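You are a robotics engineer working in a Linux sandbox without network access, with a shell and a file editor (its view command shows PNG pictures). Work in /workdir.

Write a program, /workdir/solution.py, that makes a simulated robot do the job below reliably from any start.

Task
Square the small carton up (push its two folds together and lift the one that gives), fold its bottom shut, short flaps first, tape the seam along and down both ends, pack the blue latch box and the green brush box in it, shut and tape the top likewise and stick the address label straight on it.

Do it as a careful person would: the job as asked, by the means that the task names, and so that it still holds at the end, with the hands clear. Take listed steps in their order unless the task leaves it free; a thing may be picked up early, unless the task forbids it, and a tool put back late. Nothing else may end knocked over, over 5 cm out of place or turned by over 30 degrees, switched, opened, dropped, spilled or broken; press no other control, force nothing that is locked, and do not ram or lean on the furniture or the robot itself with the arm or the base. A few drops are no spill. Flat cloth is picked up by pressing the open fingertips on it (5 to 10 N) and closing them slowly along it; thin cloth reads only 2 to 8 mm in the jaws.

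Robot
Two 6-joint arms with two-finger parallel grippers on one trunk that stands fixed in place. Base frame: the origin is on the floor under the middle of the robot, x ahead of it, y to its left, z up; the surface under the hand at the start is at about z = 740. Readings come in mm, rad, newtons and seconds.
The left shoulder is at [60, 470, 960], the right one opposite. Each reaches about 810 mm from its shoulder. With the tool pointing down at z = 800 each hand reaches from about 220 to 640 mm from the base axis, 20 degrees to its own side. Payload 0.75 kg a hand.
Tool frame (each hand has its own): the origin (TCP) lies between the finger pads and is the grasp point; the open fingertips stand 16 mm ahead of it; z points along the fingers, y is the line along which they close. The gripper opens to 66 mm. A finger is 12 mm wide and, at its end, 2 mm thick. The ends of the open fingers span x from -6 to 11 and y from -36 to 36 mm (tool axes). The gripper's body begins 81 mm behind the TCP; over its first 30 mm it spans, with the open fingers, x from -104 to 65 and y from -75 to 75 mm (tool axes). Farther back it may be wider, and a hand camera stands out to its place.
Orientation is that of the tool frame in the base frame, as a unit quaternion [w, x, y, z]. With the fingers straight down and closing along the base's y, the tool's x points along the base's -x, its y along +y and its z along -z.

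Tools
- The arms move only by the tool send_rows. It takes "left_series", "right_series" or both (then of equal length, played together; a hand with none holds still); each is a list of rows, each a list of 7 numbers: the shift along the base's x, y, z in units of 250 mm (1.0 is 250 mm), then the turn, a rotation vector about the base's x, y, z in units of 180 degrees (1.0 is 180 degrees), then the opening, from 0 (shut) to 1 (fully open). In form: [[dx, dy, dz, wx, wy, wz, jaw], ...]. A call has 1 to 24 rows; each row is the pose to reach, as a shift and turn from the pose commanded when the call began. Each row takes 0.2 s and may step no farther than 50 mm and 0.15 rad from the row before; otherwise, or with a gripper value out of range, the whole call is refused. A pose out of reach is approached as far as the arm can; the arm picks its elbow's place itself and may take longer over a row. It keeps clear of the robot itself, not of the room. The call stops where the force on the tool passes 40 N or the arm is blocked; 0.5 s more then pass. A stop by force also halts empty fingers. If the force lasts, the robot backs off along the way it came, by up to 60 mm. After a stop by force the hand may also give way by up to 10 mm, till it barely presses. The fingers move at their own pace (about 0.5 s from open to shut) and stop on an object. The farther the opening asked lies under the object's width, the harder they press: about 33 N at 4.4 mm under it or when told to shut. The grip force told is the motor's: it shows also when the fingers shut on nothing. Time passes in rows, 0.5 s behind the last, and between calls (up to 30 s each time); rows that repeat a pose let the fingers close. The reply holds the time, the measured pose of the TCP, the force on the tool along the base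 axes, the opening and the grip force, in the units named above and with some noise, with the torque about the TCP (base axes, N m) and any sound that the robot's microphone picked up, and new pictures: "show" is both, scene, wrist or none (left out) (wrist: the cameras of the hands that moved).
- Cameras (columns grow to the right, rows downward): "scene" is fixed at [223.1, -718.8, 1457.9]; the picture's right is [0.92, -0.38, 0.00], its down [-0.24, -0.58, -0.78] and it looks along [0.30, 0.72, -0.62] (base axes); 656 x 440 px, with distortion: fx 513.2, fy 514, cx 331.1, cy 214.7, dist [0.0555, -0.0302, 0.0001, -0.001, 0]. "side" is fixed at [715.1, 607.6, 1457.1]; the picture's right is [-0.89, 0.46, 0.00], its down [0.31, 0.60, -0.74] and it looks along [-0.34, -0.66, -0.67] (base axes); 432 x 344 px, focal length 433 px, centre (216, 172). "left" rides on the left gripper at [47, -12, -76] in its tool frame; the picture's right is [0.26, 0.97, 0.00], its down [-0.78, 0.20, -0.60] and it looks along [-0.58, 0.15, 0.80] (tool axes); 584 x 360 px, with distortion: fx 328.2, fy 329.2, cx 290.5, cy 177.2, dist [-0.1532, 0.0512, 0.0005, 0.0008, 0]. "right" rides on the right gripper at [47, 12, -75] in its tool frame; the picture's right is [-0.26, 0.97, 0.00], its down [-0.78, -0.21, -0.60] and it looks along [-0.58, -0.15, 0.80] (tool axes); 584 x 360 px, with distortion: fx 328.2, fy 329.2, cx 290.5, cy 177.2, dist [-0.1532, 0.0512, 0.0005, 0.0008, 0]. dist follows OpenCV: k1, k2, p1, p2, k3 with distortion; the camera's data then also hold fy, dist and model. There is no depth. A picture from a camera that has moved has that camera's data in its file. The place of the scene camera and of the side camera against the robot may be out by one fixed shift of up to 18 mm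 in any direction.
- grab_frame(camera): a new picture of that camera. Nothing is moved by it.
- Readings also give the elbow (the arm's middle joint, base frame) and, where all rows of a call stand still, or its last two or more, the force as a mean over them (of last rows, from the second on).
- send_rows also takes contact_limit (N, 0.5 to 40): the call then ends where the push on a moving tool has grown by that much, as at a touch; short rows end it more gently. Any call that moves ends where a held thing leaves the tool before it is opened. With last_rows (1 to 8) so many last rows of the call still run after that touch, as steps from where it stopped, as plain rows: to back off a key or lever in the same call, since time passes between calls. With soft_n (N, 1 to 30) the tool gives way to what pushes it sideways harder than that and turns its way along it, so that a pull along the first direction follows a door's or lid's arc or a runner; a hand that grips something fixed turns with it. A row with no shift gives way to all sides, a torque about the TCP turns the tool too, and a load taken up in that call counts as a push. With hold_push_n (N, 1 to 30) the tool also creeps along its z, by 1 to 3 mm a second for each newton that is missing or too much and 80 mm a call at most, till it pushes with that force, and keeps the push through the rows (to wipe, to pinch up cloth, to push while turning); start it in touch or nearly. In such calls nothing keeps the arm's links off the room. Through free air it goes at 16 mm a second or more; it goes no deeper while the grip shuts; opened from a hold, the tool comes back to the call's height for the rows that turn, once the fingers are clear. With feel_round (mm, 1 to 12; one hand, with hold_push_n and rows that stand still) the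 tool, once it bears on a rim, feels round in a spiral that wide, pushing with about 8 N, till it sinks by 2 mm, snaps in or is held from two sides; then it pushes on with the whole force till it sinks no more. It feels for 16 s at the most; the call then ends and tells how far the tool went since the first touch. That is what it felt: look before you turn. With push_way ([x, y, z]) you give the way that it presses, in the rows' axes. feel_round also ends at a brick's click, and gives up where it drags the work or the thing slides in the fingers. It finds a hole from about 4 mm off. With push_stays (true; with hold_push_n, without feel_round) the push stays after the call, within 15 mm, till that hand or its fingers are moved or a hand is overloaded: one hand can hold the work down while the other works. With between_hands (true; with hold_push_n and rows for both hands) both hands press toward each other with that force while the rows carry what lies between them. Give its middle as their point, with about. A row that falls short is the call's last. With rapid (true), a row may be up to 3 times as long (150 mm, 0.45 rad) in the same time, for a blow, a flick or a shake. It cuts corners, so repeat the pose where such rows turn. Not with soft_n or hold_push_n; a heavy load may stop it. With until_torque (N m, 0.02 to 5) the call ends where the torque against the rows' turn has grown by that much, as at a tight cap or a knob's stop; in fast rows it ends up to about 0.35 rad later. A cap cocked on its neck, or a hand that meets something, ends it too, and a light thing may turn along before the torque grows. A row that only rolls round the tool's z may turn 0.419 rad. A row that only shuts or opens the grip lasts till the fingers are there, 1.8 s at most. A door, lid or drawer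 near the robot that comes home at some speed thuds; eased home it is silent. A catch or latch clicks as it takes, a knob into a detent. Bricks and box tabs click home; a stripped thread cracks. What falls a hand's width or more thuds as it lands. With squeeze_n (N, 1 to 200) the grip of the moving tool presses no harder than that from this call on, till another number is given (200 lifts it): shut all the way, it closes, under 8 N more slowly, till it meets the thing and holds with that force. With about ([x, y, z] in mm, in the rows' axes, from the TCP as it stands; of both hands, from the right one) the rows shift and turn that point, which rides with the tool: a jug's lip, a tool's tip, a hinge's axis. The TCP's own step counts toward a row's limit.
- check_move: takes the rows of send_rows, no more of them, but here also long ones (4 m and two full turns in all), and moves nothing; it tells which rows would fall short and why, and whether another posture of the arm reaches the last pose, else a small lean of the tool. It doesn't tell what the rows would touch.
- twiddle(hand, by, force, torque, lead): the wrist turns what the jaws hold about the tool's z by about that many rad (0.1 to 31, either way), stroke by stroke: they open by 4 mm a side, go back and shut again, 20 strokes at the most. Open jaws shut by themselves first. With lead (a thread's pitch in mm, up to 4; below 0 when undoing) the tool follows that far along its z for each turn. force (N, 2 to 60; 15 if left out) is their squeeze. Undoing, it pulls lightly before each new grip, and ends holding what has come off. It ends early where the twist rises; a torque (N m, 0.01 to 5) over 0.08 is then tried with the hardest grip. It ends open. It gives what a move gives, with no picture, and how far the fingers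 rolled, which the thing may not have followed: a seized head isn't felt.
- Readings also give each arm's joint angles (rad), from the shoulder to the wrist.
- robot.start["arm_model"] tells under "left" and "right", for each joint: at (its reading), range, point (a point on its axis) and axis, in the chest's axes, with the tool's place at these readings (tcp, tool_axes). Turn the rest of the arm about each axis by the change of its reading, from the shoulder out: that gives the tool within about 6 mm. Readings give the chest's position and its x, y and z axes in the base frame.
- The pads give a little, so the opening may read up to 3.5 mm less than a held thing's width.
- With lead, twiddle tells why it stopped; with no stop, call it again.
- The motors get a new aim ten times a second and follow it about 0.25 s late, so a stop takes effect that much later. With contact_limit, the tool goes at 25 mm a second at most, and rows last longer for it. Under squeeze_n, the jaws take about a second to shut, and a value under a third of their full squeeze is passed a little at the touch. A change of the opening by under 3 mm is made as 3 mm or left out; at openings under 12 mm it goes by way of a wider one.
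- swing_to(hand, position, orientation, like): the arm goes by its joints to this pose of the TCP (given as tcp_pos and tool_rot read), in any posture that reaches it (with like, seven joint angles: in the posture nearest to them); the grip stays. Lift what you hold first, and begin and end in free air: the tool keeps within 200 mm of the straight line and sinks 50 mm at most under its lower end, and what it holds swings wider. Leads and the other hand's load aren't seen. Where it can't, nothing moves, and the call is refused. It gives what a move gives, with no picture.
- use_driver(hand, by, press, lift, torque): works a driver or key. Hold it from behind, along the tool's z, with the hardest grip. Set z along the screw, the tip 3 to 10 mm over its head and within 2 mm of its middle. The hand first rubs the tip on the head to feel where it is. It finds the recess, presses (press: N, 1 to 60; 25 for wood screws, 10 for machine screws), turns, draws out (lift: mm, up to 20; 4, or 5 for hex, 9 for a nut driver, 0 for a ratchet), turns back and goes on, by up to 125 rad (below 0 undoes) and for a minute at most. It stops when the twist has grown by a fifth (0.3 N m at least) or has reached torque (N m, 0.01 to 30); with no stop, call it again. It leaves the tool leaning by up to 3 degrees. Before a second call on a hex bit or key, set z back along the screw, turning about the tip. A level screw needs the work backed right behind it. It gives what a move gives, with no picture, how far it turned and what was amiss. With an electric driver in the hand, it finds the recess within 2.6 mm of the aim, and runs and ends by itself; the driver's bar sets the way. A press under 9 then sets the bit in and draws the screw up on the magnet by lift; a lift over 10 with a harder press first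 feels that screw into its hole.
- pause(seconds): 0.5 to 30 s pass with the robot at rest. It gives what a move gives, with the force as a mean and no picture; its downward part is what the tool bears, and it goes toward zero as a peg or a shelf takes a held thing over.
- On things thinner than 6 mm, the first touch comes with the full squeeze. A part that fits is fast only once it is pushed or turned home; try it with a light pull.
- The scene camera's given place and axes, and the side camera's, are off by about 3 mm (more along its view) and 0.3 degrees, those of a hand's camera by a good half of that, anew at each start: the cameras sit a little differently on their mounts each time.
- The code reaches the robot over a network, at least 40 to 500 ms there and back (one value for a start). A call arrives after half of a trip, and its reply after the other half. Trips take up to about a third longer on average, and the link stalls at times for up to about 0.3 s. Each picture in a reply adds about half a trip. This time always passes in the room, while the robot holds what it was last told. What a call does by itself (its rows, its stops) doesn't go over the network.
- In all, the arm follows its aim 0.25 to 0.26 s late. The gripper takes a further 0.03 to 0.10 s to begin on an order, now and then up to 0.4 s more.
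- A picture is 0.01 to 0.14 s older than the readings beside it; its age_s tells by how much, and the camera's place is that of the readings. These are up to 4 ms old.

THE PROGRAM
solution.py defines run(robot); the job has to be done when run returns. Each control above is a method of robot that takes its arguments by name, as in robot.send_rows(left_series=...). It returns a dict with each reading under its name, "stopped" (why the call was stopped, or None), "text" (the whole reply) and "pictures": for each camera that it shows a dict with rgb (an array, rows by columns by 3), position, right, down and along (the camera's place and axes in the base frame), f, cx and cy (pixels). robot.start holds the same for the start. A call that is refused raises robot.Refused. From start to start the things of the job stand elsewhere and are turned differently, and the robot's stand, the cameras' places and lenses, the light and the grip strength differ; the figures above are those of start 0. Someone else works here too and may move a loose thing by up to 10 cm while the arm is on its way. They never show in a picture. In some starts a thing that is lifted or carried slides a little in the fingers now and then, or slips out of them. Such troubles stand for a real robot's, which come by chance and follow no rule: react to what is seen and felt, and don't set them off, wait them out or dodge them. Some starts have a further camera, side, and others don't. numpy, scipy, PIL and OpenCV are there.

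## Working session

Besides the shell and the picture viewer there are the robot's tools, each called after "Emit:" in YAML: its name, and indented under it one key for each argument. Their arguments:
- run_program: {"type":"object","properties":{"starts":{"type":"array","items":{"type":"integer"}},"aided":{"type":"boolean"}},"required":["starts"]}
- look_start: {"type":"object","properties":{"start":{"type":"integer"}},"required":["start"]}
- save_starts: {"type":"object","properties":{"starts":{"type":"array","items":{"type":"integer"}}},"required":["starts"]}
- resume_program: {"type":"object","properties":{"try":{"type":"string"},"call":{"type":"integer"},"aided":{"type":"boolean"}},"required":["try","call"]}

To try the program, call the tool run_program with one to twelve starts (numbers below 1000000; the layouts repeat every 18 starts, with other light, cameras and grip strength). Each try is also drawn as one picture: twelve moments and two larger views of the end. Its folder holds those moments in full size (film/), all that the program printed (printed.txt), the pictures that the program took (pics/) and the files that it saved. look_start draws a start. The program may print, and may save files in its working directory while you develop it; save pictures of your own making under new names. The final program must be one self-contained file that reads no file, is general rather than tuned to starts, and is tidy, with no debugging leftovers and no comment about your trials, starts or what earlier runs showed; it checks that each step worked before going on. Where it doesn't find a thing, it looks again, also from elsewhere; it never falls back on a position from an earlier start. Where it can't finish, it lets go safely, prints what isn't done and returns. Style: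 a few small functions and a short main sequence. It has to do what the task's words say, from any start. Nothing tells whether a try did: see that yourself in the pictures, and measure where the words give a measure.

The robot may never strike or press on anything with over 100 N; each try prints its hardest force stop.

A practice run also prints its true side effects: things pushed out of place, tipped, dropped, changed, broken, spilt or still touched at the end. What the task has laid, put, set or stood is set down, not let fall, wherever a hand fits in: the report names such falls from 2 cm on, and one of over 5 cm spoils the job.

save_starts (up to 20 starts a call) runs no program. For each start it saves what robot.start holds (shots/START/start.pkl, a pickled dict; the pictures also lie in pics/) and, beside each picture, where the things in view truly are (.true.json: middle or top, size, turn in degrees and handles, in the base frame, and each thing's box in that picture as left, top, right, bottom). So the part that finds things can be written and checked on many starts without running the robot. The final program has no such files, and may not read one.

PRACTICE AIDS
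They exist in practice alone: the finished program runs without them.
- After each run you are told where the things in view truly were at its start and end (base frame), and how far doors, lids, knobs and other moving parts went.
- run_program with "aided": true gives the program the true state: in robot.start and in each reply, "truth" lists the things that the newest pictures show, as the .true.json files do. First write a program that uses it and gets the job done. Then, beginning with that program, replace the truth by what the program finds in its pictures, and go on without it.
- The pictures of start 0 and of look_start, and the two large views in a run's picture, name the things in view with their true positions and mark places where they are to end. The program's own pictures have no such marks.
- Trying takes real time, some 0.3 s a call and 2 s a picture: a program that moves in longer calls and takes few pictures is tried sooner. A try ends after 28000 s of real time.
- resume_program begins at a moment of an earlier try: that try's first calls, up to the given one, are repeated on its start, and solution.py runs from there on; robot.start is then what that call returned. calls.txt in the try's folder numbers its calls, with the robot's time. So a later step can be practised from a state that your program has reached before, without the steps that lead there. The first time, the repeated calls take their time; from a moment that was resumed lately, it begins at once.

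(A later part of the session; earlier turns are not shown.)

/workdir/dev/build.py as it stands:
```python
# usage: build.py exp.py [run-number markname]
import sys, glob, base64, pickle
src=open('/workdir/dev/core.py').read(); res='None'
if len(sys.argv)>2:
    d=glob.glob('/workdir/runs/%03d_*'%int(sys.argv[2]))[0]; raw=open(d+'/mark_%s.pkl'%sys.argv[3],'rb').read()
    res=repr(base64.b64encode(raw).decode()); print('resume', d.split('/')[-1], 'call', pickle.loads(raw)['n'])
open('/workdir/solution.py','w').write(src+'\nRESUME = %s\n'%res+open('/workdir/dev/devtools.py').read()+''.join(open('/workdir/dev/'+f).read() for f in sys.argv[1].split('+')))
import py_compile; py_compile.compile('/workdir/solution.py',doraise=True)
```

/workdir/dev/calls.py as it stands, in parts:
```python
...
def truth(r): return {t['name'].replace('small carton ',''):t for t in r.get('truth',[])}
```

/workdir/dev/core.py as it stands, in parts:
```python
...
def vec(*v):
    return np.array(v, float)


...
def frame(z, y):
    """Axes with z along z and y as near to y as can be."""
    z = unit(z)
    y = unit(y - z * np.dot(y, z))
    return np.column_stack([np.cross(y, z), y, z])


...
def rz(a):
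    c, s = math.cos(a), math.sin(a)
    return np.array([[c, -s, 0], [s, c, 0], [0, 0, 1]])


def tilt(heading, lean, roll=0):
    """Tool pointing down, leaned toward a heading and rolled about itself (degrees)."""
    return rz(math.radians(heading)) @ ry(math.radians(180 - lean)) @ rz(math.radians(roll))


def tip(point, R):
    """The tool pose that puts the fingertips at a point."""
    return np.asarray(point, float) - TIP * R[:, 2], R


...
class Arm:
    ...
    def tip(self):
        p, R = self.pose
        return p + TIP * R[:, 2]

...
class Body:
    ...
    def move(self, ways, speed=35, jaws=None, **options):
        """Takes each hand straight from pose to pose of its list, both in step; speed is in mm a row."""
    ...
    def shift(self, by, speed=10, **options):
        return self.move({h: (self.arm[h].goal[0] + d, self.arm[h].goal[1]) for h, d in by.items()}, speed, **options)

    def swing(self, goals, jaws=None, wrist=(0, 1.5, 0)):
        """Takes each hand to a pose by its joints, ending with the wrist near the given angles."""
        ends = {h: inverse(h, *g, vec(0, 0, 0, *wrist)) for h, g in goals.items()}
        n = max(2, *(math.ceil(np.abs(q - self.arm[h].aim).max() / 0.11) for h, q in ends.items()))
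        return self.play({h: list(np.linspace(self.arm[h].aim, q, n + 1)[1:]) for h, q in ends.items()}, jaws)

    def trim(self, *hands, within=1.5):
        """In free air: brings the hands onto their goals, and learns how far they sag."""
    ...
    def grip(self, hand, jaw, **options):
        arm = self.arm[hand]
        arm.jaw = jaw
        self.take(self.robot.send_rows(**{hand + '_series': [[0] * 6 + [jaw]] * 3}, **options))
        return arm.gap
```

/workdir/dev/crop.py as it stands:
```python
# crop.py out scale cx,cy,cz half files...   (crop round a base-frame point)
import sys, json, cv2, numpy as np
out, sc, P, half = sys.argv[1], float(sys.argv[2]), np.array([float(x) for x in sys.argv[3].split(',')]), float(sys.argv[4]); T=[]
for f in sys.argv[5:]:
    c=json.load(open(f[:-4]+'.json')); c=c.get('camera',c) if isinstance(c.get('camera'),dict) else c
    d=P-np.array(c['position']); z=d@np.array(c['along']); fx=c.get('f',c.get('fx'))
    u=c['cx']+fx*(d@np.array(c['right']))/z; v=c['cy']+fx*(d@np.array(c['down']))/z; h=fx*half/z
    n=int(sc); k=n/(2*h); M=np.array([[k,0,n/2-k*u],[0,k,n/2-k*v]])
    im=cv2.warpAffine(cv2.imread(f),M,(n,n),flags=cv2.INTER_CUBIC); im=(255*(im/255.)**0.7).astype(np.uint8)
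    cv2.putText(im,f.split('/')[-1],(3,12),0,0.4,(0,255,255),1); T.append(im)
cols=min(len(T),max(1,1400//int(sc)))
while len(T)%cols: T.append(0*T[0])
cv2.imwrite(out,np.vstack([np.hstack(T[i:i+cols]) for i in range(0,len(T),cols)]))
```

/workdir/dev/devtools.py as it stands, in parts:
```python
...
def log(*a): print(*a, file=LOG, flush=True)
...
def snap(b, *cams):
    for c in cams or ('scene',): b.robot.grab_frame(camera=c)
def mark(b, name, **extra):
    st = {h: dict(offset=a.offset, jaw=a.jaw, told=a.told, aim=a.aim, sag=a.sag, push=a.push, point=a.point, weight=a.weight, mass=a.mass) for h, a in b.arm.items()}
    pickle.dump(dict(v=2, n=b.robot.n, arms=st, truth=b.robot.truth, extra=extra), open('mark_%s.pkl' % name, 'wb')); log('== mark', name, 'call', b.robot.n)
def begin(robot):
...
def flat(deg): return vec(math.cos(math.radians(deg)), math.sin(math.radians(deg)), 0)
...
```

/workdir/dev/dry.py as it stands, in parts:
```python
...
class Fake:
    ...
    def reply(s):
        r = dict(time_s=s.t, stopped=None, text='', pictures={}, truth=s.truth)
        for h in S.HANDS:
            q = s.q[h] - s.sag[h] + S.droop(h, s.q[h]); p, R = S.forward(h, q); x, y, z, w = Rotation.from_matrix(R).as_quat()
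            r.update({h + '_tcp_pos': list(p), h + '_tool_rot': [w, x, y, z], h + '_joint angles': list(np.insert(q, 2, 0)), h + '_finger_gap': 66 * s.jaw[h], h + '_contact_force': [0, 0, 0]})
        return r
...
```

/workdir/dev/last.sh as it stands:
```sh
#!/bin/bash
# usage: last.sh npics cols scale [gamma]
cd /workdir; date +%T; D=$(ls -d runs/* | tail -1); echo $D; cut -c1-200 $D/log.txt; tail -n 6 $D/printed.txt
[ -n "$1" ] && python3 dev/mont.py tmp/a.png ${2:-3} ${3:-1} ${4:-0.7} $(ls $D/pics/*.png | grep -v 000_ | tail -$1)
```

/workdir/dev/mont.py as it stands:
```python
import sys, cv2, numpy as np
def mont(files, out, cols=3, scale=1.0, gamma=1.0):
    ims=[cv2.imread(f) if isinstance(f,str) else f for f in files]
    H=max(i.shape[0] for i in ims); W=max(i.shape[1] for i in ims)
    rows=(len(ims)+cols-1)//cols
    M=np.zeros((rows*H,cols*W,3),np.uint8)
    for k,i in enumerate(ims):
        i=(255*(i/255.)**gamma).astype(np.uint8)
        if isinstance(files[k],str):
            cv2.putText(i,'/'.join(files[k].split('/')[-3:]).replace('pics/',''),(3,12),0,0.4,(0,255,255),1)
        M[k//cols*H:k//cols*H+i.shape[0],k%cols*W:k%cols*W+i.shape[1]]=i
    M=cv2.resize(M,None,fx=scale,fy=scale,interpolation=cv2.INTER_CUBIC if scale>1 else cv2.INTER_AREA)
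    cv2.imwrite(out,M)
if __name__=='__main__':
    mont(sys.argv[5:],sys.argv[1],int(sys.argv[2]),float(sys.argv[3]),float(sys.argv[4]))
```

View /workdir/tmp/a.png

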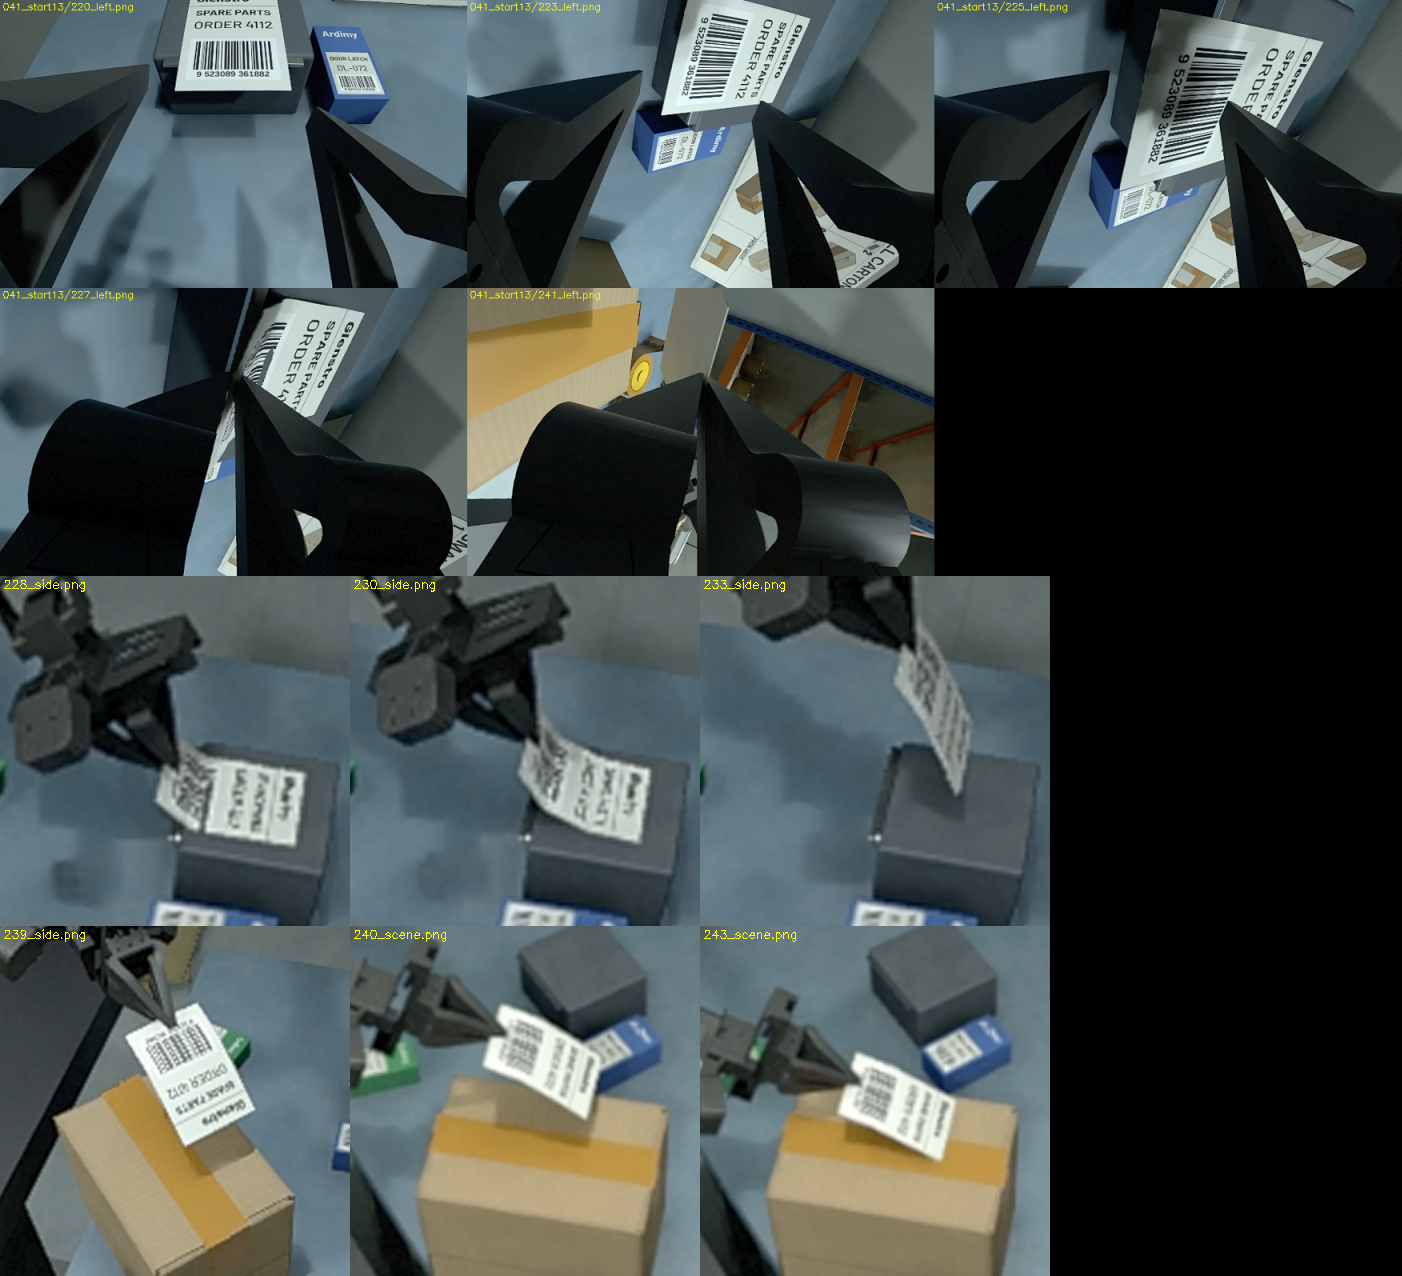

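```bash
cd /workdir
cat > dev/e24.py <<'EOF'
def run(robot):
    b = begin(robot); c, hd = vec(368, -64, 920.5), 136; d, n = flat(hd), flat(hd - 90); l = b.left; A = np.array([d, n, Z])
    def H(a, z, pitch=22): return tip(c + a * d + 35 * n + z * Z, frame(-d * math.cos(math.radians(pitch)) - Z * math.sin(math.radians(pitch)), Z))
    W = lambda a, z: tip(c + a * d + 35 * n + z * Z, tilt(hd - 60, 30, 0))
    def tell(tag):
        t = {t['name']: t for t in b.reply['truth']}.get('address label')
        log('#%d' % b.robot.n, tag, A @ (l.tip - c), l.gap, l.force, 'R', A @ (b.right.tip - c), t and (A @ (vec(*t['centre']) - c), t['yaw'], t['tilt'], t['foot_top_z']))
    b.move({'left': H(25, 65)}, 12); b.trim('left'); tell('65'); b.move({'left': H(25, 50)}, 5); tell('50')
    b.move({'left': [H(32, 35), H(37, 20), H(39, 7)]}, 5); tell('laid'); snap(b, 'side')
    b.swing({'right': W(-35, 70)}, {'right': 0}); b.move({'right': W(-35, 10)}, 15); b.move({'right': W(-35, 0)}, 4, push={'right': -6 * Z}); b.move({'right': W(0, 0)}, 6); tell('pressed'); mark(b, 'pressed')
    b.move({'left': H(39, 9)}, 5); b.grip('left', .15); tell('open'); b.move({'left': H(50, 9)}, 4); tell('out1'); b.move({'left': H(75, 12)}, 5); tell('out2'); snap(b, 'side')
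    b.move({'left': H(150, 60)}, 20); tell('away')
    b.move({'right': [W(52, 0), W(-52, 0)]}, 8); tell('wiped'); b.move({'right': W(-52, 60)}, 15, push={'right': 0 * Z}); b.shift({'right': -150 * n}, 30); snap(b, 'side', 'scene'); tell('done')
EOF
python3 dev/build.py e24.py 41 over; python3 dev/dry.py | cut -c1-150
```

```text
resume 041_start13 call 186
#195 {'hands<35': 0} r[ 46  21  90  23  44 -40]
dry ok: 43 s, calls 206
```

Emit:
resume_program:
  try: "041_start13"
  call: 186
  aided: true

```text
start 13: the program ran to its end; ended at 478 s after 21 calls; force stops 0; side effects: none; picture: runs/042_start13/film.png
truly, at the start (base frame, mm): small carton middle [445.0, -55.0, 742.0], turned -90.0 degrees; blue latch box middle [562.0, 100.0, 760.0], turned -76.0 degrees; small carton inside top [400.0, -55.0, 818.0], turned -90.0 degrees; green brush box middle [321.0, 248.0, 756.0], turned -106.0 degrees; address label middle [550.0, 220.0, 815.0], turned -90.0 degrees; label feeder middle [576.0, 220.0, 777.0], turned -90.0 degrees; small carton back bottom flap middle [356.0, -205.0, 751.0], turned to 0.0 degrees (shut 90.0, open 0.0); small carton front bottom flap middle [356.0, -55.0, 742.0], turned to 0.0 degrees (shut 90.0, open 0.0); small carton left bottom flap middle [360.0, -20.0, 748.0], turned to 0.0 degrees (shut 90.0, open 0.0); small carton left wall middle [445.0, -20.0, 748.0], turned to 2.0 degrees (shut 90.0, open 0.0); small carton back wall middle [445.0, -205.0, 751.0], turned to 178.0 degrees (shut 90.0, open 0.0); small carton left top flap middle [530.0, -20.0, 748.0], turned to 0.0 degrees (shut 90.0, open 0.0); small carton back top flap middle [534.0, -205.0, 751.0], turned to 0.0 degrees (shut 90.0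, open 0.0); small carton front top flap middle [534.0, -55.0, 742.0], turned to 0.0 degrees (shut 90.0, open 0.0)
truly, at the end (base frame, mm): blue latch box middle [563.0, 113.0, 760.0], turned -89.0 degrees; small carton inside top [396.0, -89.0, 911.0], turned 136.0 degrees; green brush box middle [321.0, 248.0, 756.0], turned -106.0 degrees; address label middle [423.0, -70.0, 919.0], turned -133.0 degrees; small carton back bottom flap middle [372.0, -119.0, 917.0], turned to 89.9 degrees (shut 90.0, open 0.0); small carton back wall middle [345.0, -147.0, 866.0], turned to 88.8 degrees (shut 90.0, open 0.0); small carton right bottom flap middle [345.0, -38.0, 910.0], turned to 94.2 degrees (shut 90.0, open 0.0); small carton right wall middle [317.0, -13.0, 866.0], turned to 91.2 degrees (shut 90.0, open 0.0); small carton left bottom flap middle [450.0, -142.0, 912.0], turned to 91.4 degrees (shut 90.0, open 0.0); small carton front bottom flap middle [423.0, -61.0, 917.0], turned to 90.4 degrees (shut 90.0, open 0.0); small carton left wall middle [478.0, -168.0, 866.0], turned to 91.2 degrees (shut 90.0, open 0.0); small carton back top flap middle [346.0, -146.0, 778.0], turned to 1.4 degrees (shut 90.0, open 0.0); small carton left top flap middle [478.0, -167.0, 782.0], turned to 0.7 degrees (shut 90.0, open 0.0); yellow tape gun middle [461.0, -474.0, 769.0], turned 9.0 degrees; label feeder middle [577.0, 220.0, 777.0], turned -89.0 degrees
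truly, parts that move: small carton back bottom flap turns from 90 (shut) to 0 (open) degrees: 0 at the start, 0 to 90.1 on the way, 89.9 at the end; small carton front bottom flap turns from 90 (shut) to 0 (open) degrees: 0 at the start, 0 to 90.5 on the way, 90.4 at the end; small carton left bottom flap turns from 90 (shut) to 0 (open) degrees: 0 at the start, 0 to 91.9 on the way, 91.4 at the end; small carton left wall turns from 90 (shut) to 0 (open) degrees: 2 at the start, 2 to 91.3 on the way, 91.2 at the end; small carton back wall turns from 90 (shut) to 0 (open) degrees: 178 at the start, 88.7 to 178 on the way, 88.8 at the end; small carton left top flap turns from 90 (shut) to 0 (open) degrees: 0 at the start, 0 to 0.7 on the way, 0.7 at the end; small carton back top flap turns from 90 (shut) to 0 (open) degrees: 0 at the start, 0 to 1.4 on the way, 1.4 at the end; small carton front top flap turns from 90 (shut) to 0 (open) degrees: 0 at the start, 0 to 0.7 on the way, 0.7 at the end
```

```bash
cd /workdir; sh dev/last.sh; D=$(ls -d runs/* | tail -1); python3 dev/crop.py tmp/a.png 350 370,-50,920 150 $(ls $D/pics/*side.png | tail -3) $(ls $D/pics/*scene.png | tail -1)
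```

```text
22:36:09
runs/042_start13
#188 65 [25.3 35.8 65.1] 0.0 [-1.   1.2 -0.3] R [-344.9 -274.9  -53.7] (array([-11.2,  35.9,  40.5]), -132.0, 36, [929.0, 992.0])
#189 50 [24.7 33.2 49.2] 0.0 [ 2.2 -2.5  0.2] R [-344.9 -274.9  -53.7] (array([-13.3,  32.3,  26.5]), -133.0, 33, [919.0, 976.0])
#190 laid [38.  32.8  8.2] 0.0 [ 1.9 -3.8 -0.3] R [-344.9 -274.9  -53.7] (array([-6.2, 32.4,  6.5]), -133.0, 2, [918.0, 935.0])
#196 pressed [39.2 33.9  7.2] 0.0 [-0.3 -0.4 -0.7] R [-7.7 35.1  1.9] (array([-5.5, 33.1,  5.5]), -133.0, 0, [918.0, 934.0])
== mark pressed call 196
#198 open [39.1 34.   8.8] 9.9 [-0.4  1.4 -0.7] R [-5.1 34.8  1.8] (array([-4.1, 33.2,  4.5]), -133.0, 0, [918.0, 931.0])
#199 out1 [49.5 32.  10.7] 9.9 [ 0.9 -0.9 -0.6] R [-2.5 34.7  1.6] (array([-1.3, 33.2,  3.5]), -132.0, 0, [918.0, 930.0])
#200 out2 [75.2 31.7 13.4] 9.9 [-1.2  0.5 -0.5] R [-2.5 34.9  1.6] (array([-0.6, 33.9, -1.5]), -132.0, 0, [918.0, 920.0])
#202 away [150.5  33.9  62.4] 9.9 [-0.2  1.3 -1.9] R [-2.4 35.   1.6] (array([-0.6, 33.9, -1.5]), -132.0, 0, [918.0, 920.0])
#203 wiped [149.7  33.5  63.1] 9.9 [-0.3  1.8 -1.9] R [-44.4  35.8   1.2] (array([-42.3,  35.3,  -1.5]), -133.0, 0, [918.0, 920.0])
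#207 done [149.5  33.1  63.5] 9.9 [-0.6  0.9 -0.6] R [ -51.7 -113.2   59.6] (array([-43.7,  33.9,  -1.5]), -133.0, 0, [918.0, 920.0])
```

View /workdir/tmp/a.png

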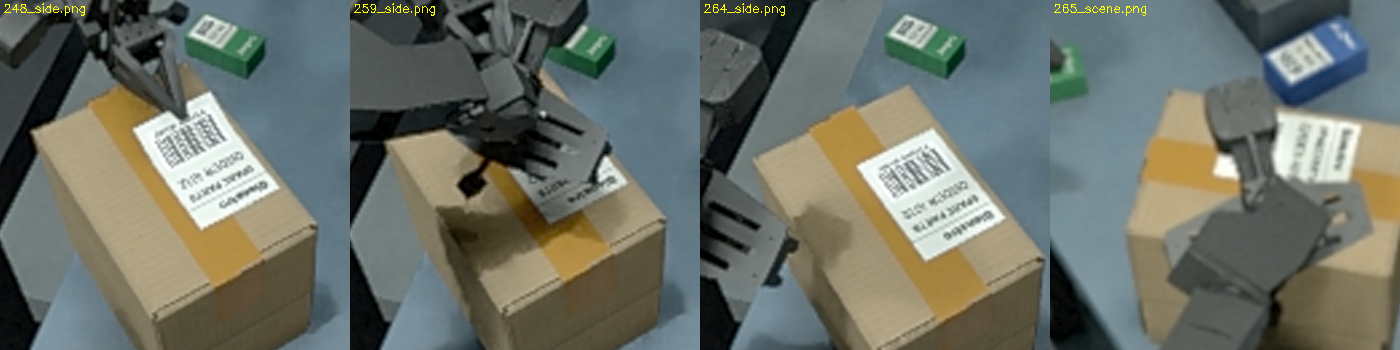

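```bash
cd /workdir
cat > dev/e25.py <<'EOF'
def run(robot):
    b = begin(robot); r = b.right
    for a in b.arm.values(): a.offset = np.zeros(6); a.aim = a.q.copy()
    def C():
        t = b.robot.truth['small carton']; return vec(*t['centre']), t['yaw']
    def tell(tag): log('#%d' % b.robot.n, tag, r.tip, r.force, *C())
    c, yaw = C(); p = c + 75 * flat(yaw); p[2] = 752
    b.swing({'right': tip(p + 150 * Z, tilt(30, 0))}, {'right': 1}); snap(b, 'scene', 'right')
    for lean, roll, jaw in ((0, 0, 1), (0, 0, .3), (4, 90, 1), (6, 0, 1), (6, 180, 1)):
        R = tilt(30, lean, roll) @ rz(0) if roll != 180 else tilt(210, lean, 180)
        c, yaw = C(); p = c + 75 * flat(yaw); p[2] = 752
        b.move({'right': tip(p + 25 * Z, R)}, 25, {'right': jaw}); b.move({'right': tip(p, R)}, 5, push={'right': -9 * Z}); tell('press %s' % ((lean, roll, jaw),))
        b.move({'right': tip(p + vec(-20, 15, 0), R)}, 5); tell('  drag'); b.move({'right': tip(p + vec(-20, 15, 25), R)}, 10, push={'right': 0 * Z})
    c, yaw = C(); e3 = flat(yaw + 90); p = c + 75 * flat(yaw); p[2] = 740; R = tilt(yaw + 90, 15, 0)
    b.move({'right': [tip(p + 150 * e3 + 50 * Z, R), tip(p + 150 * e3 + 15 * Z, R)]}, 20, {'right': 1}); b.move({'right': tip(p + 150 * e3, R)}, 4, push={'right': -3 * Z}); tell('behind'); snap(b, 'right')
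    for k in (100, 50, 0): b.move({'right': tip(p + k * e3, R)}, 8); tell('  pull')
    snap(b, 'scene')
EOF
python3 dev/build.py e25.py; python3 dev/dry.py | cut -c1-150
```

```text
dry ok: 62 s, calls 30
```

Emit:
run_program:
  starts: [4]
  aided: true

```text
start 4: the program ran to its end; ended at 61 s after 30 calls; force stops 0; side effects: spares carton left top is still touched; picture: runs/043_start4/film.png
truly, at the start (base frame, mm): small carton middle [553.0, -235.0, 742.0], turned -115.0 degrees; blue latch box middle [407.0, -3.0, 760.0], turned 99.0 degrees; small carton inside top [512.0, -216.0, 818.0], turned -115.0 degrees; green brush box middle [372.0, 112.0, 756.0], turned 62.0 degrees; address label middle [562.0, 137.0, 815.0], turned -95.0 degrees; small carton back bottom flap middle [409.0, -334.0, 751.0], turned to 0.0 degrees (shut 90.0, open 0.0); small carton front bottom flap middle [472.0, -198.0, 742.0], turned to 0.0 degrees (shut 90.0, open 0.0); small carton left bottom flap middle [490.0, -167.0, 748.0], turned to 0.0 degrees (shut 90.0, open 0.0); small carton right bottom flap middle [398.0, -367.0, 744.0], turned to -0.0 degrees (shut 90.0, open 0.0); small carton back wall middle [490.0, -371.0, 751.0], turned to 178.0 degrees (shut 90.0, open 0.0); small carton left wall middle [567.0, -203.0, 748.0], turned to 2.0 degrees (shut 90.0, open 0.0); small carton right wall middle [475.0, -403.0, 744.0], turned to 2.0 degrees (shut 90.0, open 0.0); label feeder middle [588.0, 135.0, 777.0], turned -95.0 degrees; small carton back top flap middle [570.0, -408.0, 751.0], turned to 0.0 degrees (shut 90.0, open 0.0); small carton front top flap middle [633.0, -272.0, 742.0], turned to 0.0 degrees (shut 90.0,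 open 0.0); small carton left top flap middle [644.0, -239.0, 748.0], turned to 0.0 degrees (shut 90.0, open 0.0)
truly, at the end (base frame, mm): small carton middle [358.0, -118.0, 742.0], turned -115.0 degrees; blue latch box middle [391.0, 33.0, 760.0], turned 87.0 degrees; small carton inside top [318.0, -100.0, 818.0], turned -115.0 degrees; green brush box middle [372.0, 112.0, 756.0], turned 62.0 degrees; address label middle [562.0, 137.0, 815.0], turned -95.0 degrees; small carton front top flap middle [439.0, -156.0, 742.0], turned to -0.0 degrees (shut 90.0, open 0.0); small carton back top flap middle [376.0, -292.0, 751.0], turned to 0.5 degrees (shut 90.0, open 0.0); small carton left top flap middle [450.0, -122.0, 748.0], turned to 0.4 degrees (shut 90.0, open 0.0); small carton right top flap middle [357.0, -322.0, 744.0], turned to -0.1 degrees (shut 90.0, open 0.0); small carton back wall middle [295.0, -254.0, 751.0], turned to 178.0 degrees (shut 90.0, open 0.0); small carton left wall middle [373.0, -87.0, 748.0], turned to 2.0 degrees (shut 90.0, open 0.0); small carton right wall middle [280.0, -286.0, 744.0], turned to 2.0 degrees (shut 90.0, open 0.0); small carton front bottom flap middle [278.0, -81.0, 742.0], turned to 0.1 degrees (shut 90.0, open 0.0); small carton left bottom flap middle [296.0, -51.0, 748.0], turned to 0.0 degrees (shut 90.0, open 0.0); small carton back bottom flap middle [215.0, -217.0, 751.0], turned to 0.0 degrees (shut 90.0, open 0.0); label feeder middle [588.0, 135.0, 777.0], turned -95.0 degrees
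truly, parts that move: small carton back bottom flap turns from 90 (shut) to 0 (open) degrees: 0 at the start, 0 to 0 on the way, 0 at the end; small carton front bottom flap turns from 90 (shut) to 0 (open) degrees: 0 at the start, 0 to 0.2 on the way, 0.1 at the end; small carton left bottom flap turns from 90 (shut) to 0 (open) degrees: 0 at the start, 0 to 0 on the way, 0 at the end; small carton right bottom flap turns from 90 (shut) to 0 (open) degrees: -0 at the start, -0 to -0 on the way, 0 at the end; small carton back wall turns from 90 (shut) to 0 (open) degrees: 178 at the start, 178 to 178 on the way, 178 at the end; small carton left wall turns from 90 (shut) to 0 (open) degrees: 2 at the start, 2 to 2 on the way, 2 at the end; small carton right wall turns from 90 (shut) to 0 (open) degrees: 2 at the start, 2 to 2 on the way, 2 at the end; small carton back top flap turns from 90 (shut) to 0 (open) degrees: 0 at the start, 0 to 0.5 on the way, 0.5 at the end
```

```bash
cd /workdir; sh dev/last.sh
```

```text
22:39:30
runs/043_start4
#5 press (0, 0, 1) [ 518.1 -304.5  754.1] [-10.1  -4.5  12.7] [ 554. -234.  742.] -115.0
#6   drag [ 506.2 -292.3  754.4] [ 0.9 -3.7 10.1] [ 543. -222.  742.] -115.0
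#9 press (0, 0, 0.3) [ 505.8 -289.8  752.9] [-11.   -4.8  17.4] [ 541. -221.  742.] -115.0
#10   drag [ 493.  -279.   753.6] [ 4.  -1.6  8.2] [ 528. -209.  742.] -114.0
#13 press (4, 90, 1) [ 490.2 -278.3  755.1] [-7.8 -3.9 21.8] [ 526. -209.  742.] -115.0
#14   drag [ 479.7 -267.2  756.2] [ 3.3 -3.  12.1] [ 516. -197.  742.] -115.0
#17 press (6, 0, 1) [ 476.6 -264.3  754.4] [-5.  -2.8 17.9] [ 514. -196.  742.] -116.0
#18   drag [ 466.  -252.7  754.8] [ 2.5 -3.2 10.2] [ 504. -184.  742.] -116.0
#21 press (6, 180, 1) [ 465.3 -252.   754.2] [-7.2 -6.2 18.2] [ 501. -183.  742.] -116.0
#22   drag [ 453.7 -240.2  754.4] [ 5.6 -1.8 12.9] [ 491. -171.  742.] -117.0
#25 behind [ 586.6 -306.9  741.7] [-10.5  -4.7   6.4] [ 489. -171.  742.] -117.0
#27   pull [ 548.7 -288.3  741.6] [ 0.2 -3.5  2.6] [ 454. -159.  742.] -116.0
#28   pull [ 503.8 -265.4  741.3] [-0.3 -2.7  1.2] [ 406. -140.  742.] -116.0
#29   pull [ 459.4 -241.1  741.4] [4.6 0.1 4.1] [ 358. -118.  742.] -115.0
```

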